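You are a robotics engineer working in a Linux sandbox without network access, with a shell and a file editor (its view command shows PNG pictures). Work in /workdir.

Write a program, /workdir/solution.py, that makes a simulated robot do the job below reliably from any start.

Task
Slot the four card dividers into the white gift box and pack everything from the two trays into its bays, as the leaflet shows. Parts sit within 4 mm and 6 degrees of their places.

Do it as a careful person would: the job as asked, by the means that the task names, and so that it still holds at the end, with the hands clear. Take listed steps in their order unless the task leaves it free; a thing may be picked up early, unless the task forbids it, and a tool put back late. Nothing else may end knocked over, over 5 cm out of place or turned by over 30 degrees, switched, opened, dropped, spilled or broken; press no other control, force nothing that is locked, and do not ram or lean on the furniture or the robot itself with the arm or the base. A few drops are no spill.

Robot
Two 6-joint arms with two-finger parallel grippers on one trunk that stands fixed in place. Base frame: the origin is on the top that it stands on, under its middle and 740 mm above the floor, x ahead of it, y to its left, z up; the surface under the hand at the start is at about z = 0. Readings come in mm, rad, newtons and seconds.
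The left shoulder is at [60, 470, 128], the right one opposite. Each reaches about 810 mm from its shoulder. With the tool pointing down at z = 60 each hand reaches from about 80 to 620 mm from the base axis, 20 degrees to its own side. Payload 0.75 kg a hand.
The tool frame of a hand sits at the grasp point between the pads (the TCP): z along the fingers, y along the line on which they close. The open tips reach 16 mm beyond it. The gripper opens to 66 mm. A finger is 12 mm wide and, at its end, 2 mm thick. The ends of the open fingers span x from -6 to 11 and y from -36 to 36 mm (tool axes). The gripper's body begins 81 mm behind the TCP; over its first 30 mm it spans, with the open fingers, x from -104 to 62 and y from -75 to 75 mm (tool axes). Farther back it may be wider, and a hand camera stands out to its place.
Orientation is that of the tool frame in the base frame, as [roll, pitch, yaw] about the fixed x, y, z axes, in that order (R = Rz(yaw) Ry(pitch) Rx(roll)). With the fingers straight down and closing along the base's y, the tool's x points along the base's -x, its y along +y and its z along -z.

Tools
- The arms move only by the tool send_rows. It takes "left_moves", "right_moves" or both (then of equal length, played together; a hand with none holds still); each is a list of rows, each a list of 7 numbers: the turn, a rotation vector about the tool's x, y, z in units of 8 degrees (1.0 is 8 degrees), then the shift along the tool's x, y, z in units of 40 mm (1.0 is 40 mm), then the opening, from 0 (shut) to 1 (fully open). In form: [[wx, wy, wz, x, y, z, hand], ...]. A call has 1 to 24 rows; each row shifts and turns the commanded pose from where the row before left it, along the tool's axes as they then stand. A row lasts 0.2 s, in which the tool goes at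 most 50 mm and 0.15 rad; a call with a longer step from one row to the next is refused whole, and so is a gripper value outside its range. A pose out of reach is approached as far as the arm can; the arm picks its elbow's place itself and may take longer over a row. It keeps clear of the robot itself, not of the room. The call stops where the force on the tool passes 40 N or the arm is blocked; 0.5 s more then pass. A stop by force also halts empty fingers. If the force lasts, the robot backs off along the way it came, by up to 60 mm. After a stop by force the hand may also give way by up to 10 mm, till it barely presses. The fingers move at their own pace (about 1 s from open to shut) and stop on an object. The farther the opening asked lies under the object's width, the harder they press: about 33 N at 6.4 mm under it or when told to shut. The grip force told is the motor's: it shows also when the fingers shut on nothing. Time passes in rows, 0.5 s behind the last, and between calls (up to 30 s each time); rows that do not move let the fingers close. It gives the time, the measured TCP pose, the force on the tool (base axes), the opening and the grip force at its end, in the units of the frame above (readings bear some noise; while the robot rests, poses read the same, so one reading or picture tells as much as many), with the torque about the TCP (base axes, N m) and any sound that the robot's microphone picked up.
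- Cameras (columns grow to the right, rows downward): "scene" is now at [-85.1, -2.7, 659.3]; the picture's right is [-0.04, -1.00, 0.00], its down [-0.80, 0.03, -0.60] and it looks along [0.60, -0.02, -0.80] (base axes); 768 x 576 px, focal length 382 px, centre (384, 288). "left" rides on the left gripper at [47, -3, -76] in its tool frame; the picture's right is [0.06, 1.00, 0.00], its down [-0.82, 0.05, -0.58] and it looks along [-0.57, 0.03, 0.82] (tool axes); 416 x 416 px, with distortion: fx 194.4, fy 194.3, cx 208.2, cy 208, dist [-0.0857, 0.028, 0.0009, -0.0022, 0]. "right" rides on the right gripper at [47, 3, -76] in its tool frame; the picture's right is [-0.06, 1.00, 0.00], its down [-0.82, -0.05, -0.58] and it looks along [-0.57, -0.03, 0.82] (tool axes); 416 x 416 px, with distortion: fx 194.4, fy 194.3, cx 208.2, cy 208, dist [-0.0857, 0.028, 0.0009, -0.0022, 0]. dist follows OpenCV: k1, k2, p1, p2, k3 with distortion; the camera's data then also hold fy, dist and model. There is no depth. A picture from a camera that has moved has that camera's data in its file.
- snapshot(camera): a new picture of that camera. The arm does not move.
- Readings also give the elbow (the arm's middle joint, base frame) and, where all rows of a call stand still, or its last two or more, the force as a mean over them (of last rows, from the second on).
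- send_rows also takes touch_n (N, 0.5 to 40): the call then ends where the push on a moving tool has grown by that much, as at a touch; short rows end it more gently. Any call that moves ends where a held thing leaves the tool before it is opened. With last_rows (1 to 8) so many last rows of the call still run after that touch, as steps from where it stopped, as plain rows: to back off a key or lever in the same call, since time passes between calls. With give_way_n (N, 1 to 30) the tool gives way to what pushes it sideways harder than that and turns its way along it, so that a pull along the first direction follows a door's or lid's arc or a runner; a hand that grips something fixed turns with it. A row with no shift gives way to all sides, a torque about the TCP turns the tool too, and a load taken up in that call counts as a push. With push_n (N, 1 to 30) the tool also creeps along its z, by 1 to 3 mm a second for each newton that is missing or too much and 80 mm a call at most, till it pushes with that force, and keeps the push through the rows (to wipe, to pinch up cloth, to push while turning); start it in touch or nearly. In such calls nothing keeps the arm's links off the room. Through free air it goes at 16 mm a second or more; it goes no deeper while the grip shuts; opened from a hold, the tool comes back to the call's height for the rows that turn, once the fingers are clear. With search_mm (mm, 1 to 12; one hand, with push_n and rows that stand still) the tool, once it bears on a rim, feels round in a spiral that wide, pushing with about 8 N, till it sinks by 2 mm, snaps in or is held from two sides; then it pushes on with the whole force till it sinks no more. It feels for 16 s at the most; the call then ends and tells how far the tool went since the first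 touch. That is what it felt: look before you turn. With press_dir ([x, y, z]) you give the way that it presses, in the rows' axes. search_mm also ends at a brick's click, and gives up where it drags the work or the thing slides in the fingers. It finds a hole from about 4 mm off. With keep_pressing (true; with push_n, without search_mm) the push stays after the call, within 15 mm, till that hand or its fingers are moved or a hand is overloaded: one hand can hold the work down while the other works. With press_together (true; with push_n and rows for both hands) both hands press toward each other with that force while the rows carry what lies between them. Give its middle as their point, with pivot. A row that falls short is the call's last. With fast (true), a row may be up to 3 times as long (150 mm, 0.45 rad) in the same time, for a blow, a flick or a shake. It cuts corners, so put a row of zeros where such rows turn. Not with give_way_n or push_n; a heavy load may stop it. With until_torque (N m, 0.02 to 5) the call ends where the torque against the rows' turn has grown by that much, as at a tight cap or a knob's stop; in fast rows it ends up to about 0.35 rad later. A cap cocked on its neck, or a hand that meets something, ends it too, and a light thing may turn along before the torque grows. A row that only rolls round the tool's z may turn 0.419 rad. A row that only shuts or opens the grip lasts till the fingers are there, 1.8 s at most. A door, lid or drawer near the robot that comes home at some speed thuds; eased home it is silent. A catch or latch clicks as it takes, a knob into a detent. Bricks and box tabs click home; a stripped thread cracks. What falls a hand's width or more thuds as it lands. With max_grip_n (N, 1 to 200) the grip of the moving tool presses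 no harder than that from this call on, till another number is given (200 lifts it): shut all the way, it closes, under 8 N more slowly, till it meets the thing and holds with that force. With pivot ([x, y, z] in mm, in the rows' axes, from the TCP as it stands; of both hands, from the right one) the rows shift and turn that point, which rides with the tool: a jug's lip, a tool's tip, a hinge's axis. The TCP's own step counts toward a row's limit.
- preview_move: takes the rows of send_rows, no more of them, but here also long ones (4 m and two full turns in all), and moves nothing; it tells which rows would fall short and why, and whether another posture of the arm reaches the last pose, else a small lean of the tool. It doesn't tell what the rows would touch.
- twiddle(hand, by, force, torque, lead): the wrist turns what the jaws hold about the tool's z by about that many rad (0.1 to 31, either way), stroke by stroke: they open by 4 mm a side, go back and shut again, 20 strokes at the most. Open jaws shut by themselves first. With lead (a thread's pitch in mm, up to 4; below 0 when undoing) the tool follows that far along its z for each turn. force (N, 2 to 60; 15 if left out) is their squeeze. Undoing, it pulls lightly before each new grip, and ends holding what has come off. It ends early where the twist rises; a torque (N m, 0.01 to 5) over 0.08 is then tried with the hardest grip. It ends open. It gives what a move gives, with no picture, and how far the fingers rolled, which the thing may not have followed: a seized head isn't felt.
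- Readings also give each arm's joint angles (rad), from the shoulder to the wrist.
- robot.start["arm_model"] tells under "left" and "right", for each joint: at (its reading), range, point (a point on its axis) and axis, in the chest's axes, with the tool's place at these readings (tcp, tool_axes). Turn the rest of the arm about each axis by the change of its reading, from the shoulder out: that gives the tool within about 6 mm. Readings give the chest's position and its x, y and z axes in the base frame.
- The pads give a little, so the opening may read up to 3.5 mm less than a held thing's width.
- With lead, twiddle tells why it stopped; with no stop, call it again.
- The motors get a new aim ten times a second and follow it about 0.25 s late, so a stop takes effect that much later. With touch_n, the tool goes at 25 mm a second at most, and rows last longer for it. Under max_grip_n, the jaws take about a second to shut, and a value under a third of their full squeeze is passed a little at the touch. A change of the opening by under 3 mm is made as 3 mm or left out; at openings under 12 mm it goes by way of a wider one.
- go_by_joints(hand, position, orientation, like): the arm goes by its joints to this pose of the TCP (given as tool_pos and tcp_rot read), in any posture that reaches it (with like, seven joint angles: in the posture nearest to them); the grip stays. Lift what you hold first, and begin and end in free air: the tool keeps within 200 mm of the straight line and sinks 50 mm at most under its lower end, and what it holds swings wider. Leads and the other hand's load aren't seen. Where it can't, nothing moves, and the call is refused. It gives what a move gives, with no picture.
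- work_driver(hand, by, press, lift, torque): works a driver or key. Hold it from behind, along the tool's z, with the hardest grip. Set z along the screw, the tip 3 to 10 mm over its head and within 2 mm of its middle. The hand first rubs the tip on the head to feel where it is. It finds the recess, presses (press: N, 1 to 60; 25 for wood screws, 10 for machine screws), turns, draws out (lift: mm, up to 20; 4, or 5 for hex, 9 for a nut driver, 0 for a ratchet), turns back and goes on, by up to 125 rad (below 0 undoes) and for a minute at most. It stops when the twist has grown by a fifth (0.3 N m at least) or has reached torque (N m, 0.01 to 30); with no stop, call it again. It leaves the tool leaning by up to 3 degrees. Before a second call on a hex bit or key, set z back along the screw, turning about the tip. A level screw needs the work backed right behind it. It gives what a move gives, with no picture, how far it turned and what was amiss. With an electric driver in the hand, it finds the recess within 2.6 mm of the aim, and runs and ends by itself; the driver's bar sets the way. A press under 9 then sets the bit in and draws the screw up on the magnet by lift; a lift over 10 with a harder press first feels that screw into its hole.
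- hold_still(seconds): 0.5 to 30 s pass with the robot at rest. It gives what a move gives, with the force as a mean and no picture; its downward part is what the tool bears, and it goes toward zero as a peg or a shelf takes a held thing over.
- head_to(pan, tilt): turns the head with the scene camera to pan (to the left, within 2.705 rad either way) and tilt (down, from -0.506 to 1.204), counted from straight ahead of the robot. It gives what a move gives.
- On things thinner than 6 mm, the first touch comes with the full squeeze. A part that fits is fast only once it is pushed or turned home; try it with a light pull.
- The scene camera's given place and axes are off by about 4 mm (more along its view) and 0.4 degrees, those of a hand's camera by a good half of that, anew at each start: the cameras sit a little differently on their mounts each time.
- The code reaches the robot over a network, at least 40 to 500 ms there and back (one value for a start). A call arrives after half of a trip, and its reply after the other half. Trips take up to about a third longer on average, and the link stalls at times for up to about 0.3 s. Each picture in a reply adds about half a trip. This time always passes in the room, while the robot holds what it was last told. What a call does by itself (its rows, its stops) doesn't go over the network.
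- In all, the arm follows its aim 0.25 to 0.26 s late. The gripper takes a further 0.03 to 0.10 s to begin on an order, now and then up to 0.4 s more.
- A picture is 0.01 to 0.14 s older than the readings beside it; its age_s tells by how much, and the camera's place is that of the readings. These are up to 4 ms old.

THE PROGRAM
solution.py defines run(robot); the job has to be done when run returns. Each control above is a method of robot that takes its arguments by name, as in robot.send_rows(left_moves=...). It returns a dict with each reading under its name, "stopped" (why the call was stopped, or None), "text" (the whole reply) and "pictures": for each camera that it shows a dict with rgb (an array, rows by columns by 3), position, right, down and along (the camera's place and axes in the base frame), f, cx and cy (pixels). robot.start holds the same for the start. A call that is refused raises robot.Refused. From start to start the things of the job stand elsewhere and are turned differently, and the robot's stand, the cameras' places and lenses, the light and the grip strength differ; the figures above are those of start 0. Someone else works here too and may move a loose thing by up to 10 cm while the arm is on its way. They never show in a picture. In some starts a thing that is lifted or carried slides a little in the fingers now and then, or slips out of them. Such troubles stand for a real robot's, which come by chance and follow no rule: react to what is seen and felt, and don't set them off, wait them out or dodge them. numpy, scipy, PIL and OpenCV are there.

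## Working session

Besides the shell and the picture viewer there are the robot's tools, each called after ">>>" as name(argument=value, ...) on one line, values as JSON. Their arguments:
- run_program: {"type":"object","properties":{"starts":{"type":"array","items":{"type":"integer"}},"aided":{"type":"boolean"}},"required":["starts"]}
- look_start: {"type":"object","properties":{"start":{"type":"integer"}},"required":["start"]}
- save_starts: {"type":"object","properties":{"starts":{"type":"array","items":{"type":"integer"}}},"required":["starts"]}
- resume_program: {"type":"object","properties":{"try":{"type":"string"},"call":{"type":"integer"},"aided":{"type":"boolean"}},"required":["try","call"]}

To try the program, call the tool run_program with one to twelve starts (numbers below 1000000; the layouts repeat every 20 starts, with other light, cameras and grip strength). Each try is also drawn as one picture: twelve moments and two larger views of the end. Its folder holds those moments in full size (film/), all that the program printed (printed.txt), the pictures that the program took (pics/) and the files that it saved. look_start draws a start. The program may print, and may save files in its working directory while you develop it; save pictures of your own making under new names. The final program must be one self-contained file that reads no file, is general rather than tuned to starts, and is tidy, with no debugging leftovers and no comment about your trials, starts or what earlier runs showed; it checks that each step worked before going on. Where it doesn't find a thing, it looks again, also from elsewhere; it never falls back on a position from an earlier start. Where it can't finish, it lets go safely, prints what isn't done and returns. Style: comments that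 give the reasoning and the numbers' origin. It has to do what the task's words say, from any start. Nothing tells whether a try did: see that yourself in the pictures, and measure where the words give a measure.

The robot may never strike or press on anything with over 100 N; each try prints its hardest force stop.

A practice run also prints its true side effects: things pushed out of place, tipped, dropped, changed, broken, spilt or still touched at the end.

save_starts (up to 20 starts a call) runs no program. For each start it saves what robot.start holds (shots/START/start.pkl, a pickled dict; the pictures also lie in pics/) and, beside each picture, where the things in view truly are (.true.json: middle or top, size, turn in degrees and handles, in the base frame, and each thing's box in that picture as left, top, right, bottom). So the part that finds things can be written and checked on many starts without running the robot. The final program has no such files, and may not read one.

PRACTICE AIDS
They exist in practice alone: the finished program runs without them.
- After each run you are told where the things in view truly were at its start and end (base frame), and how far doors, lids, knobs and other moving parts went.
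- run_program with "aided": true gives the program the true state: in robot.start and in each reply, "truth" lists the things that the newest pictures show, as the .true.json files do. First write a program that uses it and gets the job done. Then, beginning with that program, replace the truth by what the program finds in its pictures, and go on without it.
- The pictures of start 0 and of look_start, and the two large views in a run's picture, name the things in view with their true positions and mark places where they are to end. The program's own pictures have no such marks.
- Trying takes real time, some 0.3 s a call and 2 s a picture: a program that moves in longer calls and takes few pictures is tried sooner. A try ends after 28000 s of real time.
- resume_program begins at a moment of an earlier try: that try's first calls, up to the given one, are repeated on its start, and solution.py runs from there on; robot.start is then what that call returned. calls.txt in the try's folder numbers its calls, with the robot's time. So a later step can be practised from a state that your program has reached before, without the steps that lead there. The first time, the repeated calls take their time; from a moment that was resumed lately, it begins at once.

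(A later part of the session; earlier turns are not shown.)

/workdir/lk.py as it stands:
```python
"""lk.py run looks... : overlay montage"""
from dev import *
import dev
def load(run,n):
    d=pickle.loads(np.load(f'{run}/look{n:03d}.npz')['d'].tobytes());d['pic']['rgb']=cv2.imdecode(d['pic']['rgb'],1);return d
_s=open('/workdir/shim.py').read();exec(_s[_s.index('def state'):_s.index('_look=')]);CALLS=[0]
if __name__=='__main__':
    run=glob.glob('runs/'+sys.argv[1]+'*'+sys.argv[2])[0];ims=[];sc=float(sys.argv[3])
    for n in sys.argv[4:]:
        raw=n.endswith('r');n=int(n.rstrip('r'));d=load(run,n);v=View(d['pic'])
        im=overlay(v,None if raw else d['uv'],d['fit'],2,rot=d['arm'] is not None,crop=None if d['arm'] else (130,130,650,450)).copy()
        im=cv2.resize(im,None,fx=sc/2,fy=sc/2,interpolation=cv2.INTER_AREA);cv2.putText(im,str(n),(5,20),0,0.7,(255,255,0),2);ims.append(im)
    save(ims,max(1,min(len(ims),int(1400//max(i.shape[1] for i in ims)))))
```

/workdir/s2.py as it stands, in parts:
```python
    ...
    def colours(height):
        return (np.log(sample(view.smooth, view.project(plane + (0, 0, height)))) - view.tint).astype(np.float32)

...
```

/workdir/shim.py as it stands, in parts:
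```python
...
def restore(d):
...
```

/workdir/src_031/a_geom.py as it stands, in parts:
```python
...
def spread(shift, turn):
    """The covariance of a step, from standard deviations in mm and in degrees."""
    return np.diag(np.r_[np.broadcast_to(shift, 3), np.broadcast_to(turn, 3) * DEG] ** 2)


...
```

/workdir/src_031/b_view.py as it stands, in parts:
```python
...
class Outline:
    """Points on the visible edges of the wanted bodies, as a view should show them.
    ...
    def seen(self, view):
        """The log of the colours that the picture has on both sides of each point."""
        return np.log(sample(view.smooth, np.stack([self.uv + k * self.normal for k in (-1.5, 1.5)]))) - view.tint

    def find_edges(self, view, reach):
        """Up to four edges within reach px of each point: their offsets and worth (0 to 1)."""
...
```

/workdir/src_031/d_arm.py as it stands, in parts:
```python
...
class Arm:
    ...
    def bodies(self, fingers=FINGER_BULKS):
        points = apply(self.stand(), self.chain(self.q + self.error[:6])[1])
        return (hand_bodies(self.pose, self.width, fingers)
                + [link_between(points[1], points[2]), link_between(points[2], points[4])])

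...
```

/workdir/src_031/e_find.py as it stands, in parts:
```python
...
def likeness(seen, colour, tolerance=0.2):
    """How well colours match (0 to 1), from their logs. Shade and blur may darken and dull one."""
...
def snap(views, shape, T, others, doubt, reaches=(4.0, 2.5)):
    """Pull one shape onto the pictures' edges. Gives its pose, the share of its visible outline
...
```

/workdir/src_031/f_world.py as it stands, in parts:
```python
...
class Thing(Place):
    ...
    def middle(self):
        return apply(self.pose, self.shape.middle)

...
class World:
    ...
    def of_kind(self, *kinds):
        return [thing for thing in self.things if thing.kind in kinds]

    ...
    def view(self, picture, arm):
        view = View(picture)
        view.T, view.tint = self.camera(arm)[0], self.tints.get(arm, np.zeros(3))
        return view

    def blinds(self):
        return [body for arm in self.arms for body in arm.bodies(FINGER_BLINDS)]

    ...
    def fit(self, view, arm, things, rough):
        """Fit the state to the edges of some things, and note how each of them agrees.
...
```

```bash
cd /workdir && export OMP_NUM_THREADS=1 OPENBLAS_NUM_THREADS=1 && cat src/f_world.py | sed -n 1,320p
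```

```text
# ----------------------------------------------------------------------------
# What is believed about the arms, the cameras and the things: one Kalman filter
# ----------------------------------------------------------------------------
class Place:
    """A pose, `local`, on a holder: an arm, a thing, or None for the room."""

    def __init__(self, holder, local):
        self.holder, self.local = holder, local

    @property
    def pose(self):
        return self.local if self.holder is None else self.holder.pose @ self.local

    @property
    def spot(self):
        return tuple(self.local[:2, 3].round())


class Thing(Place):
    def __init__(self, kind, at):
        super().__init__(None, np.eye(4))
        self.kind, self.shape, self.at = kind, SHAPES[kind], at
        self.match, self.points = 1.0, 0  # how the last picture agreed, and on how many points
        self.lost, self.grip = False, None
        self.tried = collections.Counter()  # grips and stopovers, so that one that keeps failing is given up

    @property
    def body(self):
        return self.shape, self.pose

    @property
    def middle(self):
        return apply(self.pose, self.shape.middle)

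    def rides_on(self, other):
        return self is other or (isinstance(self.holder, Thing) and self.holder.rides_on(other))


def resting(shape, T, shift, turn, rise=0.1, tilt=0.1):
    """The doubt about a shape that can shift and turn on a level surface, but hardly rise or tilt."""
    return seen_from(T, pose(*apply(T, shape.middle)), spread((shift, shift, rise), (tilt, tilt, turn)))


def in_fingers(thing, slide, swivel):
    """The doubt about a held thing, which can only slide and swivel in the plane of the pads."""
    return seen_from(thing.local, np.eye(4), spread((slide, slide / 20, slide), (swivel / 20, swivel, swivel / 20)))


def pierces_wall(corners):
    """Whether some of a thing's corners, in the box's axes, lie well inside its walls and some outside."""
    outside = (np.abs(corners[corners[:, 2] < RIM - 3, :2]) - (BOX_X, BOX_Y)).max(1)
    return (outside < -5).any() and (outside > 1).any()


SLACK = spread(0.6, 0.2)             # what joint offsets leave unexplained of a hand's pose
MOUNT = spread((2.5, 2.5, 4), 0.25)  # how far a hand's camera sits from its given place
HEAD = 48                            # the scene camera's place in the state, after the arms'


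class World:
    def __init__(self, start):
        self.arms = [Arm('left', start, 0), Arm('right', start, 24)]
        self.head = View(start['pictures']['scene']).T
        self.things, self.tints = [], {}
        # The wrist joints carry most of the 2 to 6 degrees by which a hand is misread.
        arm = block_diag(np.diag((np.array([1.2, 1.2, 1.2, 4, 2.5, 3.5]) * DEG) ** 2),
                         spread(4, 0.8), MOUNT, SLACK)
        self.doubt = block_diag(arm, arm, spread((4, 4, 7), 0.45))
        for arm in self.arms:
            # All the same, the fingertips lie within some millimetres of their reading.
            self.learn(self.sway(arm)[:3], np.zeros(3), 7.0 ** 2 * np.eye(3))

    def add(self, kind, T):
        thing = Thing(kind, len(self.doubt))
        self.doubt = block_diag(self.doubt, np.zeros((6, 6)))
        self.stand(thing, T, resting(thing.shape, T, 5, 3, 0.2, 0.15))
        self.things.append(thing)

    def of_kind(self, *kinds):
        return [thing for thing in self.things if thing.kind in kinds]

    @property
    def box(self):
        return self.of_kind('box')[0]

    def known(self, *without):
        """The things whose places are known, but for some and for what rides on those."""
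        without = [*without, *(thing for thing in self.things if thing.lost)]
        return [thing for thing in self.things if not any(thing.rides_on(other) for other in without)]

    def bodies(self, *without):
        return [thing.body for thing in self.known(*without)]

    def loaded(self, thing):
        """The shape of a thing together with what rides on it."""
        parts = [other for other in self.things if other is thing or (other.rides_on(thing) and not other.lost)]
        return joined([(part.shape, inv(thing.pose) @ part.pose) for part in parts]) if parts[1:] else thing.shape

    def support(self, thing, least=25):
        """How the last picture agreed with a thing and its load; 1 if it showed too few points of them."""
        parts = [other for other in self.known() if other.rides_on(thing)]
        points = sum(part.points for part in parts)
        return sum(part.match * part.points for part in parts) / points if points > least else 1.0

    def ground(self, point):
        """The tray or the box that lies under a point, if any."""
        for thing in self.known():
            if thing.kind in FURNITURE and (np.abs(apply(inv(thing.pose), point)) < thing.shape.high)[:2].all():
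                return thing
        return None

    def level(self, shape, T):
        """The height of the surface under a shape: a tray's floor, the box's, or the table."""
        return 0.0 if self.ground(apply(T, shape.middle)) is None else FLOOR

    def is_free(self, shape, T, *without):
        """Two things can't stand in one place, but rough poses may overlap a little. Bottles stand in the insert."""
        for thing in self.known(*without) if shape.radius < LARGE else ():
            if thing.kind == 'box' and pierces_wall(apply(inv(thing.pose) @ T, shape.corners)):
                return False
            if thing.kind in FURNITURE or (thing.kind == 'insert' and shape.is_round):
                continue
            offset = np.abs(apply(inv(thing.pose) @ T, shape.middle) - thing.shape.middle)
            if (offset < (thing.shape.high - thing.shape.low) / 2 + 3).all() or gap([(shape, T)], [thing.body], 0) < -4:
                return False
        return True

    def block(self, at):
        return np.eye(6, len(self.doubt), at)

    def sway(self, part):
        """The step of an arm's tool or of a thing, in its own axes, for a step of the state."""
        if part is None:
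            return np.zeros((6, len(self.doubt)))
        if isinstance(part, Thing):
            return self.block(part.at) + adjoint(inv(part.local)) @ self.sway(part.holder)
        return (part.jacobian(part.q + part.error[:6])[1] @ self.block(part.at)
                + adjoint(inv(part.pose) @ part.foot) @ self.block(part.at + 6) + self.block(part.at + 18))

    def camera(self, arm):
        """The pose and the sway of an arm's camera, or of the scene camera for None."""
        if arm is None:
            return self.head, self.block(HEAD)
        return arm.camera(), adjoint(inv(arm.mount)) @ self.sway(arm) + self.block(arm.at + 12)

    def shift(self, step):
        for arm in self.arms:
            arm.error += step[arm.at:arm.at + 24]
            arm.pose = arm.true(arm.q)
        self.head = self.head @ twist(step[HEAD:HEAD + 6])
        for thing in self.things:
            thing.local = thing.local @ twist(step[thing.at:thing.at + 6])

    def learn(self, design, news, noise):
        gain = np.linalg.solve(design @ self.doubt @ design.T + noise, design @ self.doubt).T
        self.shift(gain @ news)
        self.doubt -= gain @ design @ self.doubt
        self.doubt = (self.doubt + self.doubt.T) / 2

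    def loosen(self, at, doubt, keep=1.0):
        """Add doubt to six numbers of the state, and keep only a share of what was known of them."""
        self.doubt[at:at + 6] *= keep
        self.doubt[:, at:at + 6] *= keep
        self.doubt[at:at + 6, at:at + 6] += doubt

    def moved(self, arm, before):
        """An arm's slack belongs to a posture; it fades over about 150 mm or 40 degrees."""
        distance, angle = apart(before, arm.pose)
        keep = np.exp(-distance / 150 - angle / 40)
        self.loosen(arm.at + 18, (1 - keep ** 2) * SLACK, keep)
        arm.error[18:] *= keep
        arm.pose = arm.true(arm.q)

    def hand_over(self, thing, holder):
        """From now on the thing rides with another holder."""
        change, sway, T = np.eye(len(self.doubt)), self.sway(thing), thing.pose
        thing.holder, thing.local = holder, T if holder is None else inv(holder.pose) @ T
        change[thing.at:thing.at + 6] = sway - adjoint(inv(thing.local)) @ self.sway(holder)
        self.doubt = change @ self.doubt @ change.T

    def put(self, thing, holder, local, doubt):
        """Believe a thing to be somewhere new, whatever was believed before."""
        thing.holder, thing.local, thing.lost = holder, local, False
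        self.loosen(thing.at, doubt, 0.0)

    def stand(self, thing, T, doubt):
        """Believe a thing to rest at a pose, and to ride with what lies under it."""
        holder = None if thing.kind in FURNITURE else self.ground(apply(T, thing.shape.middle))
        self.put(thing, holder, T if holder is None else inv(holder.pose) @ T, doubt)

    def view(self, picture, arm):
        view = View(picture)
        view.T, view.tint = self.camera(arm)[0], self.tints.get(arm, np.zeros(3))
        return view

    def blinds(self):
        return [body for arm in self.arms for body in arm.bodies(FINGER_BLINDS)]

    def rough_step(self, view, arm, things):
        """Where a camera's pose is much in doubt, the step of the state that brings it near."""
        bodies = [thing.body for thing in things] + self.blinds()
        sway = self.camera(arm)[1]
        doubt = sway @ self.doubt @ sway.T + spread(3, 0.2)
        step = hunt([view], [Outline(view, bodies, range(len(things)), 9.0)], bodies, view.T, doubt)
        return self.doubt @ sway.T @ np.linalg.solve(doubt, -step)

    def fit(self, view, arm, things, rough):
        """Fit the state to the edges of some things, and note how each of them agrees.

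        Gives the step that was made and the doubt that is left.
        """
        information, total = np.linalg.inv(self.doubt), np.zeros(len(self.doubt))
        if rough:
            total = self.rough_step(view, arm, things)
            self.shift(total)
        view.fit = 0.0
        for thing in things:
            thing.match, thing.points = 0.0, 0
        for limit in (9, 6, 4, 3) if rough else (12, 6, 3):
            view.T, camera_sway = self.camera(arm)
            bodies = [thing.body for thing in things] + self.blinds()
            outline = Outline(view, bodies, range(len(things)))
            if len(outline.uv) < 10:
                return total, self.doubt
            of_body, of_camera = outline.motion(view, bodies)
            design = of_camera @ camera_sway
            for number, thing in enumerate(things):
                design[outline.body == number] += of_body[outline.body == number] @ self.sway(thing)
            reach = np.clip(1.5 + 2.5 * np.sqrt((design @ self.doubt * design).sum(1)), 2, limit)
            # From close by, the errors of the shapes count for more than those of the picture.
            finest = np.maximum(0.7, 1.2 * np.linalg.norm(of_body[:, :3], axis=1))
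            widths = [np.maximum(finest, reach * share) for share in (0.5, 0.4, 0.3, 0.22)]
            step, normal, fit = settle(design, *outline.find_edges(view, reach), information, -total, widths)
            self.shift(step)
            total = total + step
        view.T, view.fit = self.camera(arm)[0], fit.mean()
        outline.motion(view, [thing.body for thing in things] + self.blinds())
        light = outline.colours.min(2) > np.log(60)
        if light.any() and view.fit > 0.45:
            view.tint = view.tint + 0.7 * np.median((outline.seen(view) - outline.colours)[light], axis=0)
        for number in np.unique(outline.body):
            things[number].match = agreement(view, outline, fit, number)
            things[number].points = (outline.body == number).sum()
        doubt = np.linalg.inv(normal)
        return total, (doubt + doubt.T) / 2

    def look(self, picture, arm, rough=False):
        """Learn from one picture. A thing that plainly isn't there is left out, lest it mislead."""
        things = self.known()
        for thing in things:
            # No shape is exact, so many pictures must not add up to certainty.
            self.loosen(thing.at, spread((0.1, 0.1, 0.02), (0.02, 0.02, 0.05)))
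        self.loosen(HEAD if arm is None else arm.at + 18, spread(0.1, 0.03))
        view = self.view(picture, arm)
        step, doubt = self.fit(view, arm, things, rough)
        there = self.known(*(thing for thing in things if self.support(thing) < (0.3 if thing.kind in FURNITURE else 0.2)))
        if 0 < len(there) < len(things) and not rough:
            self.shift(-step)
            view = self.view(picture, arm)
            doubt = self.fit(view, arm, there, rough)[1]
        self.doubt, self.tints[arm] = doubt, view.tint
        return view

    def look_together(self, pictures, arms):
        """Learn from the pictures of several hands, and note how each thing agrees with all of them."""
        views, sums = [], np.zeros((len(self.things), 2))
        for picture, arm in zip(pictures, arms):
            views.append(self.look(picture, arm))
            sums += [(thing.match * thing.points, thing.points) for thing in self.things]
        for thing, (total, points) in zip(self.things, sums):
            thing.match, thing.points = total / max(points, 1), points
        return views

    def chase(self, views, thing, doubt, perches=()):
        """Seek a thing within a wide doubt of its pose, or caught up near some perches. Believe only a far better match."""
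        shape, others = self.loaded(thing), self.bodies(thing) + self.blinds()
        _, before, shown = snap(views, shape, thing.pose, others, spread(0.3, 0.2), [2.5])
        if before > (0.7 if perches else 0.6):
            return False
        # A slight tilt is more often a misfit than a thing that has caught on something.
        fits = [fit for fit in (home_in(views, shape, T, others, resting(shape, T, 5, 5, 4, 7)) for T in perches)
                if (apply(fit[0], shape.corners) - apply(thing.pose, shape.corners))[:, 2].max() > 5]
        fits += [home_in(views, shape, thing.pose, others, doubt)] + snaps(views, shape, thing.pose, others, doubt, 30)
        for T, match, points in sorted(fits, key=lambda fit: -fit[1]):
            sunk = thing.kind not in FURNITURE and lowest(shape, T) < self.level(shape, T) - 2.5
            better = match > max(0.4, before + 0.18) and points > max(25, 0.6 * shown)
            if better and not sunk and self.is_free(thing.shape, T, thing):
                thing.local = thing.local @ inv(thing.pose) @ T
                self.loosen(thing.at, doubt / 16)
                return True
        return False

    def align_fingers(self, pictures, arm):
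        """The open fingers' tips show how the camera sits on the hand. Tells whether they were made out.

        In the mean of several pictures the fingers stay sharp while the background fades.
        """
        view = View(dict(pictures[0], rgb=np.mean([picture['rgb'] for picture in pictures], axis=0)))
        fingers, step = hand_bodies(pose(z=1000), OPEN, FINGERS)[:2], np.zeros(6)
        for reach in (None, 6, 3, 2):
            view.T = pose(z=1000) @ arm.mount @ twist(step)
            outline = Outline(view, fingers, [0, 1], 1.5)
            outline.keep((outline.local[:, 2] > -20) & (outline.owners < 0).any(0))
            if reach is None:
                step -= hunt([view], [outline], fingers, view.T, MOUNT)
                continue
            more, normal, fit = settle(outline.motion(view, fingers)[1], *outline.find_edges(view, reach),
                                       np.linalg.inv(MOUNT), -step, np.maximum(0.7, reach * np.array([0.5, 0.35, 0.25])))
            step += more
        if fit.mean() > 0.85:
            self.learn(self.block(arm.at + 12), step - arm.error[12:18], np.linalg.inv(normal) + spread(0.3, 0.1))
        return fit.mean() > 0.85
```

```bash
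cd /workdir && export OMP_NUM_THREADS=1 OPENBLAS_NUM_THREADS=1 && rm -f v/a.png && python3 lk.py 031 27 1.1 69 71 71r 70 72 72r
```

```text
(no output)
```

View /workdir/v/a.png

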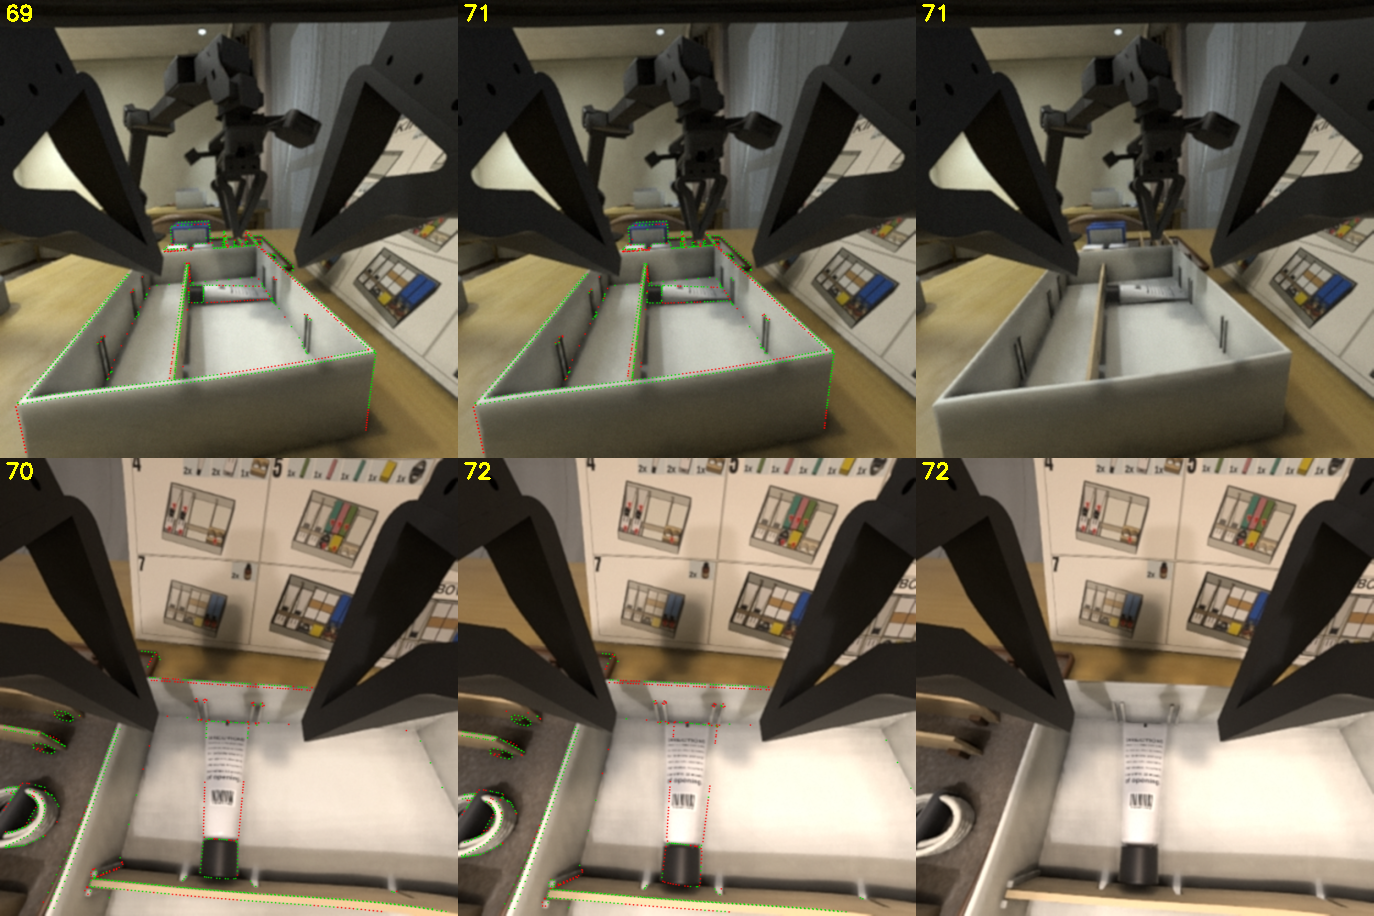

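```bash
cd /workdir && export OMP_NUM_THREADS=1 OPENBLAS_NUM_THREADS=1 && awk -F'[][ ]' '$2>=255 && $2<=266' runs/031_start25/log.txt | cut -c1-150; sed -n 261,266p runs/031_start25/calls.txt | cut -c1-300; echo; awk -F'[][ ]' '$2>=261 && $2<=308' runs/031_start21/log.txt | grep -vE "inspect" | sed -E 's/ +/ /g' | cut -c1-130 | head -50
```

```text
[255 467s] TROUBLE EVENT dropped bottle 0
[260 474s] look 81 scene fit 0.77 innov 0.2 0.02 
[260 474s] SEEK bottle 0.55 [  -2.    -2.6 -115.6   -0.5    1.     0. ]
[260 474s] SEEK bottle 0.55 [  -2.    -2.6 -115.6   -0.5    1.     0. ]
[262 479s] look 82 right fit 0.80 innov 0.8 0.09 
[264 483s] look 83 right fit 0.69 innov 0.8 0.09 
[265 486s] TROUBLE the right arm was stopped: out of reach
261 478.6 s send_rows
262 478.8 s snapshot
263 483.4 s send_rows
264 483.7 s snapshot
265 486.3 s send_rows
266 487.7 s send_rows

[261 511s] look 87 left fit 0.77 innov 0.3 0.16 
[261 511s] follow tube 0.59/178 on 1.00 TRUE [-230.4 -184.2 54.6] yaw -89 tilt 97 est [-230.2 -182.6 55.9]
[261 511s] PLACED tube 0.59/178 [ 0.1 -0. 0.7 0. -0. -0.2]
[261 511s] route 1.4 s [ 100. -210. 56. 105.5 -43.7 97.2]
[263 520s] == take tube right [ 110. -220.4 55.3] grip [60.9 0. 5.4] [0. 0.2 0.1] w 5
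[265 524s] look 88 right fit 0.72 innov 0.9 0.14 
[265 524s] follow tube 0.35/91 on 1.00 TRUE [-230.6 -184. 54.8] yaw -89 tilt 97 est [-231.4 -183.5 56.1]
[269 532s] look 89 right fit 0.70 innov 0.2 0.05 
[269 532s] follow tube 0.37/112 on 1.00 TRUE [-230.5 -184.1 54.7] yaw -89 tilt 97 est [-231.7 -183.5 56.1]
[272 536s] look 90 right fit 0.67 innov 0.2 0.06 
[272 536s] follow tube 0.33/123 on 1.00 TRUE [-230.4 -184.2 54.7] yaw -89 tilt 97 est [-232. -183.7 56. ]
[273 540s] gripped 3.1 13.1 [-0.2 -0.6 -0.5 -0.3 0.2 0.3]
[275 544s] release [0. 0. 0. 0. 0. 0.] bottom 0.0 at [ 100. -210. 56.]
[277 548s] look 91 right fit 0.78 innov 0.5 0.12 tube:0.16
[277 548s] follow tube 0.16/100 on 1.00 TRUE [-229.4 -181.2 83.8] yaw -44 tilt 96 est [-230.9 -182.4 84.4]
[280 552s] look 92 right fit 0.77 innov 0.3 0.11 tube:0.15
[280 552s] follow tube 0.15/100 on 1.00 TRUE [-228.1 -183.4 69.9] yaw -44 tilt 96 est [-230.6 -184.1 70.7]
[283 557s] look 93 right fit 0.85 innov 0.2 0.04 tube:0.17
[283 557s] follow tube 0.17/100 on 1.00 TRUE [-229.2 -182.4 54.9] yaw -44 tilt 96 est [-231.2 -183.2 56.1]
[285 560s] opened TRUE [-229.2 -182.4 54.9] yaw -44 tilt 97 est [-231.1 -183.2 56.1]
[289 566s] look 94 right fit 0.70 innov 0.7 0.14 
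[289 566s] follow tube 0.31/95 on 1.00 TRUE [-229.7 -181.9 54.7] yaw -44 tilt 97 est [-230.1 -182.9 55.9]
[289 566s] PLACED tube 0.31/95 [ 0.1 0. 0.4 -0.2 -0.1 0. ]
[289 566s] route 0.4 s [ 110. -220. 0. 0. 0. 0.]
[289 566s] == take tube right [ 110. -220.1 55.2] grip [-9.4 0. 22.5] [ -0. -60.1 134.8] w 25
[291 573s] look 95 right fit 0.40 innov 0.9 0.32 
[291 573s] TROUBLE the tube is not where it should be
[296 583s] look 96 scene fit 0.75 innov 0.5 0.06 
[296 583s] SEEK tube 0.25 [ 1.8 0.1 21.6 -179. -0. 14.3]
[296 583s] SEEK tube 0.25 [ 1.8 0.1 21.6 -179. -0. 14.3]
[298 591s] look 97 right fit 0.75 innov 0.7 0.20 
[300 596s] look 98 right fit 0.80 innov 0.4 0.11 
[302 599s] look 99 right fit 0.76 innov 0.7 0.12 
[302 599s] examine 3 0.00
[302 599s] examine 32 0.00
[304 635s] look 100 right fit 0.76 innov 1.1 0.23 
[306 639s] look 101 right fit 0.76 innov 0.3 0.11 
[308 643s] look 102 right fit 0.78 innov 0.7 0.11 
[308 643s] examine 3 0.00
[308 643s] examine 32 0.00
[308 643s] TROUBLE the tube cannot be found
```

```bash
cd /workdir && export OMP_NUM_THREADS=1 OPENBLAS_NUM_THREADS=1 && rm -f v/a.png && python3 lk.py 031 21 1.1 87 89 94 95 97r 99r
```

```text
(no output)
```

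View /workdir/v/a.png

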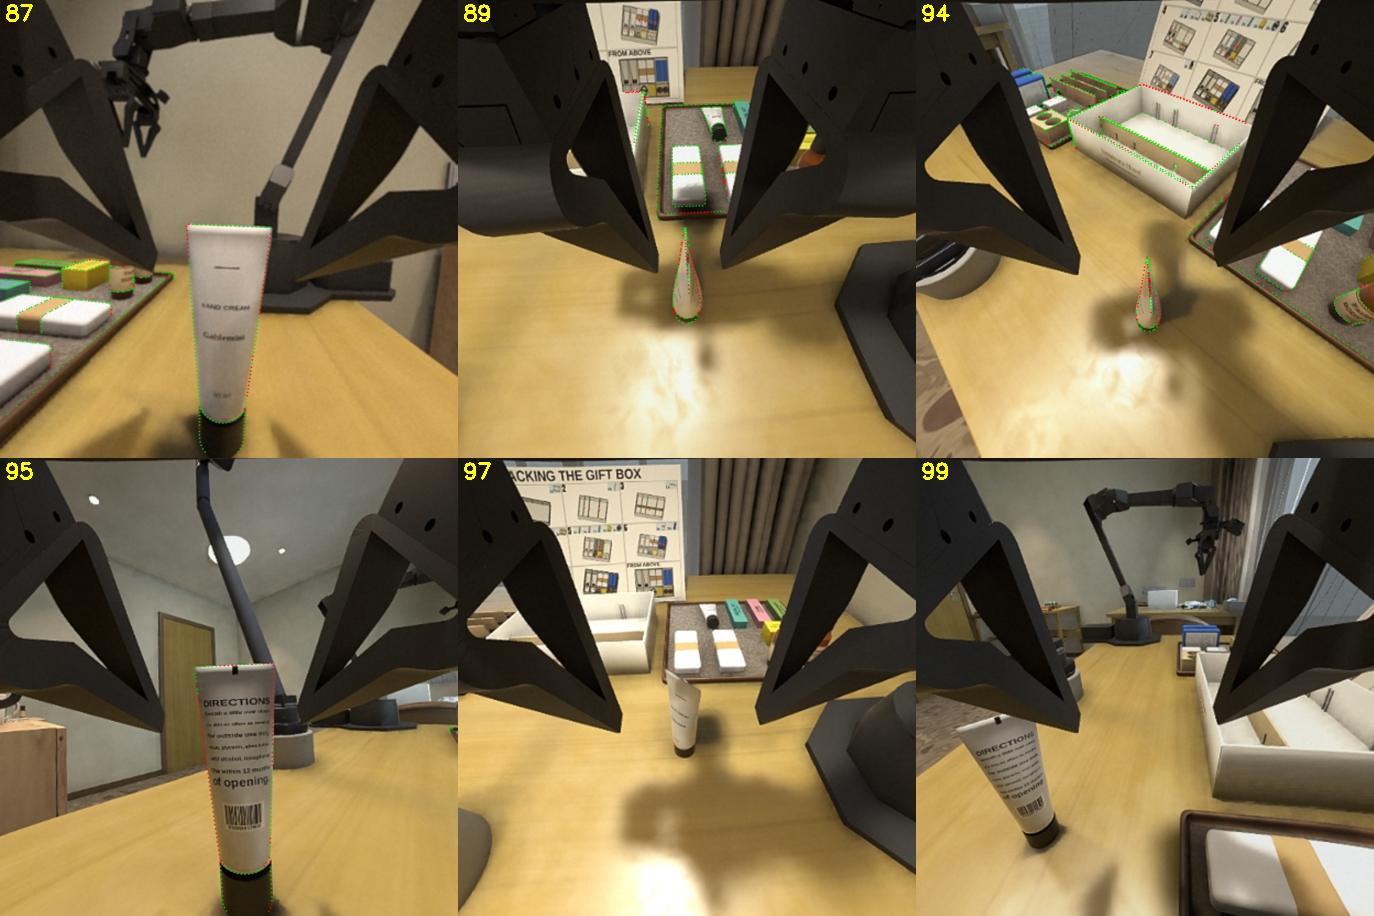

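```bash
cd /workdir && cat src/e_find.py; sed -n '/^class Outline/,$p' src/b_view.py; sed -n '/^class Shape/,/^def /p' src/a_geom.py
```

```text
# ----------------------------------------------------------------------------
# Finding a thing in a picture
# ----------------------------------------------------------------------------
def likeness(seen, colour, tolerance=0.2):
    """How well colours match (0 to 1), from their logs. Shade and blur may darken and dull one."""
    bright = (seen - colour).mean(-1)
    seen, colour = seen - seen.mean(-1, keepdims=True), colour - colour.mean(-1, keepdims=True)
    vivid = np.clip((seen * colour).sum(-1) / ((colour ** 2).sum(-1) + 1e-6), 1 - 2.25 * tolerance, 1 + 1.25 * tolerance)
    hue = ((seen - vivid[..., None] * colour) ** 2).sum(-1)
    return np.exp(-0.5 * (hue / tolerance ** 2 + (bright / np.where(bright > 0, 0.4, 0.55)) ** 2))


def agreement(view, outline, fit, number):
    """The share of a body's outline that is there, less if it has the wrong colour."""
    own = outline.owners == number
    colour = likeness(outline.seen(view)[own], outline.colours[own]).mean()
    return fit[outline.body == number].mean() * min(1.0, colour / 0.65)


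def search(view, shape, T, half, turns, cell, count):
    """The likeliest poses of a shape, shifted from T by up to `half` and turned by any of `turns`.

    A pose scores where the shape's colour lies just inside its outline and not just outside.
    Seen on level planes, a shift of the shape is a shift of the picture, which makes that quick.
    """
    n, pad = int(half / cell), int((1.3 * shape.radius + 12) / cell)
    grid = np.arange(-n - pad, n + pad + 1) * cell
    middle = apply(T, shape.middle)
    plane = np.stack(np.meshgrid(grid + middle[0], grid + middle[1], [0.0], indexing='ij'), -1)[:, :, 0]
    logs, maps, best, best_turn = {}, {}, np.zeros((2 * n + 1,) * 2, np.float32), np.zeros((2 * n + 1,) * 2)
    for turn in turns:
        body = [(shape, about(middle, pose(yaw=turn)) @ T)]
        spacing = shape.radius * view.f[0] / np.linalg.norm(view.T[:3, 3] - middle) / 9
        outline = Outline(view, body, [0], spacing)
        points = outline.points(body)
        points[:, 2] = np.round(points[:, 2] / (3 * cell)) * 3 * cell
        uv = view.project(points)
        to_plane = np.linalg.inv(np.stack([view.project(points + axis) - uv for axis in np.eye(3)[:2]], 2))
        sides = [points[:, :2] - middle[:2] + np.einsum('nij,nj->ni', to_plane, outline.uv - uv + k * outline.normal)
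                 for k in (-1.4, 1.4)]
        sides = np.clip(np.round(np.array(sides) / cell).astype(int) + pad, 0, 2 * pad)
        total, full = np.zeros_like(best), 1e-6
        for side, i in zip(*np.nonzero(outline.owners == 0)):
            colour, height = outline.colours[side, i], points[i, 2]
            key = (height, *np.round(colour / 0.3))
            if height not in logs:
                logs[height] = np.log(sample(view.smooth, view.project(plane + (0, 0, height)))) - view.tint
            if key not in maps:
                maps[key] = likeness(logs[height], colour, shape.tolerance).astype(np.float32)
            (a, b), (c, d) = sides[side, i], sides[1 - side, i]
            total += maps[key][a:a + 2 * n + 1, b:b + 2 * n + 1] - maps[key][c:c + 2 * n + 1, d:d + 2 * n + 1]
            full += 1 if outline.owners[1 - side, i] else 1 - likeness(outline.colours[1 - side, i], colour, shape.tolerance)
        best_turn[total / full > best] = turn
        best = np.maximum(best, total / full)
    peaks = np.argwhere((best == cv2.dilate(best, np.ones((5, 5)))) & (best > 0))
    peaks = peaks[np.argsort(-best[peaks[:, 0], peaks[:, 1]])[:count]]
    return [(best[i, j], pose((i - n) * cell, (j - n) * cell) @ about(middle, pose(yaw=best_turn[i, j])) @ T)
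            for i, j in peaks]


def hunt(views, outlines, bodies, frame, doubt):
    """The step of a frame that best lays outlines, moving with it, on the edges in their pictures.

    Many steps within the doubt are tried; each round closes in on the best ones with less blur.
    """
    random, mean, cloud = np.random.default_rng(0), np.zeros(6), 1.5 * doubt
    for blur, count in ((4.0, 4000), (3.0, 1000), (2.0, 600), (1.3, 600)):
        steps = random.multivariate_normal(mean, cloud, count)
        turns, scores = Rotation.from_rotvec(-steps[:, 3:]).as_matrix(), []
        for view, outline in zip(views, outlines):
            log = np.log(cv2.GaussianBlur(view.smooth, (0, 0), blur / 2))
            points = apply(inv(frame), outline.points(bodies)) @ turns + steps[:, None, :3]
            uv = view.pixel(apply(inv(view.T) @ frame, points))
            change = sample(log, uv + blur * outline.normal) - sample(log, uv - blur * outline.normal)
            score = np.clip((change * outline.change).sum(2) / np.maximum(outline.contrast, 0.3), -0.6, 0.6)
            scores.append(score * view.sees(uv))
        score = np.hstack(scores).mean(1) - 0.001 * (steps @ np.linalg.inv(doubt) * steps).sum(1)
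        best = steps[np.argsort(-score)[:12]]
        mean, cloud = best[:4].mean(0), 1.5 * np.cov(best.T) + 0.03 * cloud
    return mean


def sights(views, bodies, spacing):
    """The views that show enough of the first body, and its outlines in them."""
    outlines = [Outline(view, bodies, [0], spacing) for view in views]
    enough = [len(outline.uv) >= 8 for outline in outlines]
    return list(itertools.compress(views, enough)), list(itertools.compress(outlines, enough))


def snap(views, shape, T, others, doubt, reaches=(4.0, 2.5)):
    """Pull one shape onto the pictures' edges. Gives its pose, the share of its visible outline
    that is there (and in the right colour), and the number of points on that outline."""
    first, information = T, np.linalg.inv(doubt)
    for reach in reaches:
        bodies = [(shape, T)] + others
        views, outlines = sights(views, bodies, 2.0)
        if not views:
            return T, 0.0, 0
        design = np.vstack([outline.motion(view, bodies)[0] for view, outline in zip(views, outlines)])
        places, worth = np.hstack([outline.find_edges(view, reach) for view, outline in zip(views, outlines)])
        step, _, fit = settle(design, places, worth, information, step_of(inv(T) @ first),
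                              np.maximum(0.7, reach * np.array([0.5, 0.35, 0.25])))
        T = T @ twist(step)
    total, ends = 0.0, np.cumsum([len(outline.uv) for outline in outlines])
    for view, outline, part in zip(views, outlines, np.split(fit, ends)):
        outline.motion(view, [(shape, T)] + others)
        total += agreement(view, outline, part, 0) * len(part)
    return T, total / len(fit), len(fit)


def snaps(views, shape, T, others, doubt, count):
    """`snap` from several starts all over a doubt, since the edges of other things may trap a single one."""
    steps = np.r_[np.zeros((1, 6)), np.random.default_rng(0).multivariate_normal(np.zeros(6), doubt, count - 1)]
    return [snap(views, shape, T @ twist(step), others, doubt) for step in steps]


def home_in(views, shape, T, others, doubt):
    """Like `snap`, but from anywhere within a wide doubt."""
    bodies = [(shape, T)] + others
    showing, outlines = sights(views, bodies, 9.0 if shape.radius > LARGE else 4.0)
    if not showing:
        return T, 0.0, 0
    return snap(views, shape, T @ twist(hunt(showing, outlines, bodies, T, doubt)), others, doubt / 9)
class Outline:
    """Points on the visible edges of the wanted bodies, as a view should show them.

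    For each point: its body, its place on that body, its pixel, the edge's normal in the
    picture, and the colours and bodies expected before and behind the edge along that normal.
    """

    def __init__(self, view, bodies, wanted, spacing=3.0):
        origin, rows = view.T[:3, 3], []
        for number in wanted:
            shape, T = bodies[number]
            e = shape.edges
            sight = unit(e[:, :3] - apply(inv(T), origin))
            front1, front2 = ((sight * e[:, k:k + 3]).sum(1) < -shape.gloss for k in (7, 10))
            crease = (e[:, 7:10] * e[:, 10:13]).sum(1) < 0.6
            index = np.flatnonzero((front1 != front2) | (crease & front1))
            to_camera = inv(view.T) @ T
            P, tangent = apply(to_camera, e[index, :3]), e[index, 3:6] @ to_camera[:3, :3].T
            uv = view.pixel(P)
            run = (view.pixel(P + 0.1 * tangent) - uv) * 10
            length = np.linalg.norm(run, axis=1) * e[index, 6] * ((P[:, 2] > 15) & view.sees(uv))
            keep = np.diff(np.floor(np.r_[0, np.cumsum(length)] / spacing)) > 0
            rows.append(np.c_[np.full(len(P), number), index, e[index, :3], P, tangent, uv, unit(run)][keep])
        rows = np.vstack(rows)
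        body, P, uv = rows[:, 0].astype(int), rows[:, 5:8], rows[:, 11:13]
        normal = np.c_[-rows[:, 14], rows[:, 13]]
        across = unit(np.cross(P, rows[:, 8:11]))
        across *= np.sign(((view.pixel(P + 0.1 * across) - uv) * normal).sum(1))[:, None]
        # One ray meets the edge, and one passes 0.6 px to either side of it.
        rays = np.vstack([unit(unit(P) + side * 0.6 / view.f[0] * across) for side in (0, -1, 1)])
        rays = rays @ view.T[:3, :3].T
        depth, owner, colour, up = (np.array(np.split(values, 3)) for values in cast(bodies, origin, rays))
        distance = np.linalg.norm(P, axis=1)
        # What lies close behind the edge of a light top face is in the thing's shade: darker by a third, as measured.
        shady = (np.abs(depth[1:] - distance - 32) < 28) & (up[:0:-1] > 0.6) & (colour[:0:-1].mean(2) > np.log(110))
        colour[1:][shady] -= 0.35
        change = telling_change(colour[2] - colour[1])
        contrast = (change * (colour[2] - colour[1])).sum(1)
        keep = (depth[0] > distance - 0.8) & (contrast > 0.08) & (owner[1:] == body).any(0)
        # Where a thing stands on something, its edge is lost in the shade of the corner.
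        foot = (rows[:, 4] < 1.5) & (depth[1:].max(0) < distance + 5)
        keep &= ~foot
        self.body, self.index, self.local = body[keep], rows[keep, 1].astype(int), rows[keep, 2:5]
        self.uv, self.normal = uv[keep], normal[keep]
        self.colours, self.owners = colour[1:, keep], owner[1:, keep]
        self.change, self.contrast = change[keep], contrast[keep]

    def keep(self, which):
        for name in ('body', 'index', 'local', 'uv', 'normal', 'change', 'contrast'):
            setattr(self, name, getattr(self, name)[which])
        self.colours, self.owners = self.colours[:, which], self.owners[:, which]

    def points(self, bodies):
        poses = np.array([T for _, T in bodies])[self.body]
        return np.einsum('nij,nj->ni', poses[:, :3, :3], self.local) + poses[:, :3, 3]

    def motion(self, view, bodies):
        """Project anew; tell how far each point moves along its normal for a step of its body
        and for one of the camera."""
        P = apply(inv(view.T), self.points(bodies))
        self.uv = view.pixel(P)
        pull = np.stack([((view.pixel(P + 0.05 * axis) - self.uv) * self.normal).sum(1) / 0.05
                         for axis in np.eye(3)], 1)
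        turns = np.array([T[:3, :3] for _, T in bodies])[self.body]
        on_body = np.einsum('nji,nj->ni', turns, pull @ view.T[:3, :3].T)
        by_turn = np.cross(self.local, on_body)
        by_turn[np.array([shape.is_round for shape, _ in bodies])[self.body], 2] = 0
        return np.c_[on_body, by_turn], -np.c_[pull, np.cross(P, pull)]

    def seen(self, view):
        """The log of the colours that the picture has on both sides of each point."""
        return np.log(sample(view.smooth, np.stack([self.uv + k * self.normal for k in (-1.5, 1.5)]))) - view.tint

    def find_edges(self, view, reach):
        """Up to four edges within reach px of each point: their offsets and worth (0 to 1)."""
        reach = np.broadcast_to(reach, len(self.uv))[:, None]
        far = np.ceil(reach.max(initial=1.0)) + 1
        offsets = np.arange(-far, far + 0.1, 0.5)
        along = np.c_[self.normal[:, 1], -self.normal[:, 0]]
        line = self.uv[:, None] + self.normal[:, None] * offsets[:, None]
        profile = sum(sample(view.smooth, line + along[:, None] * k) for k in (-1.2, 0, 1.2)) / 3
        # Blur acts on the plain values, so they place an edge; their log weighs it, in shade too.
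        plain, log = (np.einsum('nkc,nc->nk', values, self.change) for values in (profile, np.log(profile)))
        slope = plain[:, 2:] - plain[:, :-2]
        before, here, after = slope[:, :-2], slope[:, 1:-1], slope[:, 2:]
        bend = np.minimum(before - 2 * here + after, -1e-9)
        place = offsets[2:-2] + 0.25 * np.clip((before - after) / bend, -1, 1)
        # A sharp edge spreads over about 3 px, and shade may take half of its contrast.
        strong = np.clip(self.contrast / 7, 0.025, 0.09)[:, None]
        worth = np.clip((log[:, 3:-1] - log[:, 1:-3] - 0.008) / strong, 0, 1)
        worth *= (here >= before) & (here > after) & (np.abs(place) <= reach) & view.sees(line[:, 2:-2], 1)
        best = np.argsort(-worth * (1 - 0.05 * np.abs(place) / reach), axis=1)[:, :4]
        return np.take_along_axis(place, best, 1), np.take_along_axis(worth, best, 1)


def settle(design, places, worth, information, offset, widths):
    """Robust least squares: the step that puts the points on edges found near them.

    Each point is shared among its edges by how well they agree; the width of that agreement
    shrinks from pass to pass. `information` and `offset` are the prior: the weight of, and the
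    way back to, what was believed before. Also gives the new information and each point's fit.
    """
    step = np.zeros(design.shape[1])
    for width in widths:
        width = np.broadcast_to(width, len(places))
        miss = places - (design @ step)[:, None]
        share = worth * np.exp(-0.5 * (miss / width[:, None]) ** 2)
        share /= share.sum(1, keepdims=True) + 0.25
        # Errors along one edge go together: seven points count as one of 0.4 px.
        weight = share.sum(1) / (7 * np.maximum(0.4, 0.5 * width) ** 2)
        aim = (share * places).sum(1) / (share.sum(1) + 1e-9)
        normal = design.T @ (design * weight[:, None]) + information
        step = np.linalg.solve(normal, design.T @ (weight * aim) + information @ offset)
    miss = places - (design @ step)[:, None]
    return step, normal, (worth * np.exp(-0.5 * (miss / 0.9) ** 2)).max(1, initial=0)
class Shape:
    """A round shape doesn't show a turn about its z. A glossy face mirrors what lies behind it, and so
    vanishes, when it is seen at a grazing angle: one whose sine is under `gloss`. In a search, its hue
    may be off by `tolerance`; that has to be small for plain card, which has nearly the table's hue."""

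    def __init__(self, solids, is_round=False, gloss=0.0, tolerance=0.2):
        self.solids, self.is_round, self.gloss, self.tolerance = solids, is_round, gloss, tolerance
        self.edges = np.vstack([s.edges() for s in solids])
        self.corners = np.vstack([s.points for s in solids])
        self.frame = np.vstack([self.corners, self.edges[:, :3]])
        self.low, self.high = self.corners.min(0), self.corners.max(0)
        self.middle = (self.low + self.high) / 2
        self.radius = np.linalg.norm(self.corners - self.middle, axis=1).max()

    def distance(self, points, limit):
        """How far the nearest of the points lies outside (below 0: inside), up to a limit."""
        points = points[((points > self.low - limit) & (points < self.high + limit)).all(1)]
        for solid in self.solids if len(points) else ():
            near = points[((points > solid.low - limit) & (points < solid.high + limit)).all(1)]
            if len(near):
                limit = min(limit, (near @ solid.planes[:, :3].T + solid.planes[:, 3]).max(1).min())
        return limit


def joined(bodies):
```

```bash
cd /workdir && export OMP_NUM_THREADS=1 OPENBLAS_NUM_THREADS=1 && cat > t90.py <<'EOF'
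from lk import *
for run,kind,ns in (('runs/031_start21','tube',(87,89,92,94,95,96,97,98,99)),('runs/031_start27','tube',(67,68,69,70))):
  for n in ns:
    d=load(run,n);w=restore(d['after']);arm=next((x for x in w.arms if x.side==d['arm']),None);v=w.view(d['pic'],arm)
    t=min(w.of_kind(kind),key=lambda t:t.middle[0]);b=[t.body]+w.bodies(t)+w.blinds();o=Outline(v,b,[0],2.0)
    if not len(o.uv): continue
    own=(o.owners==0)&(o.colours.min(2)>4.5);dk=(o.owners==0)&~own
    p,wo=o.find_edges(v,3);fit=(wo*np.exp(-.5*(p/.9)**2)).max(1)
    print(n,len(o.uv),'tint',v.tint.round(2),'white',np.median((o.seen(v)-o.colours)[own],0).round(2),'lik %.2f %.2f'%(likeness(o.seen(v)[own],o.colours[own]).mean(),likeness(o.seen(v)[dk],o.colours[dk]).mean()),'fit %.2f worth %.2f'%(fit.mean(),wo.max(1).mean()), 'snap %.2f'%snap([v],t.shape,t.pose,b[1:],spread(1,1))[1])
EOF
timeout 500 python3 t90.py | cut -c1-200; sed -n '/^def cast/,/^class Outline/p' src/b_view.py
```

```text
87 180 tint [0.05 0.04 0.02] white [ 0.15  0.06 -0.09] lik 0.66 0.33 fit 0.65 worth 0.74 snap 0.61
89 148 tint [-0.03 -0.02 -0.06] white [ 0.14  0.02 -0.25] lik 0.53 0.04 fit 0.50 worth 0.70 snap 0.35
92 121 tint [0.12 0.11 0.14] white [-0.33 -0.42 -0.66] lik 0.22 0.05 fit 0.34 worth 0.73 snap 0.15
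94 130 tint [0.08 0.08 0.07] white [-0.01 -0.11 -0.39] lik 0.45 0.04 fit 0.48 worth 0.71 snap 0.31
95 158 tint [0.08 0.08 0.07] white [-0.06 -0.19 -0.48] lik 0.51 0.17 fit 0.38 worth 0.49 snap 0.27
96 71 tint [0.04 0.03 0.04] white [0.35 0.31 0.2 ] lik 0.65 0.02 fit 0.79 worth 0.97 snap 0.68
97 123 tint [0.13 0.16 0.15] white [-0.08 -0.24 -0.49] lik 0.42 0.09 fit 0.54 worth 0.71 snap 0.32
98 111 tint [0.02 0.03 0.02] white [-0.13 -0.22 -0.4 ] lik 0.56 0.06 fit 0.51 worth 0.67 snap 0.43
99 151 tint [0.01 0.02 0.  ] white [ 0.05 -0.06 -0.21] lik 0.46 0.16 fit 0.30 worth 0.64 snap 0.35
67 60 tint [-0.07 -0.11 -0.1 ] white [-0.16 -0.16 -0.19] lik 0.93 0.71 fit 0.32 worth 0.41 snap 0.34
68 115 tint [-0.19 -0.15 -0.14] white [-0.2  -0.2  -0.19] lik 0.86 0.71 fit 0.55 worth 0.64 snap 0.56
69 100 tint [-0.16 -0.13 -0.12] white [-0.04 -0.05 -0.06] lik 0.94 0.63 fit 0.50 worth 0.86 snap 0.61
70 135 tint [-0.06 -0.1  -0.11] white [-0.2  -0.21 -0.21] lik 0.82 0.75 fit 0.47 worth 0.67 snap 0.54
```

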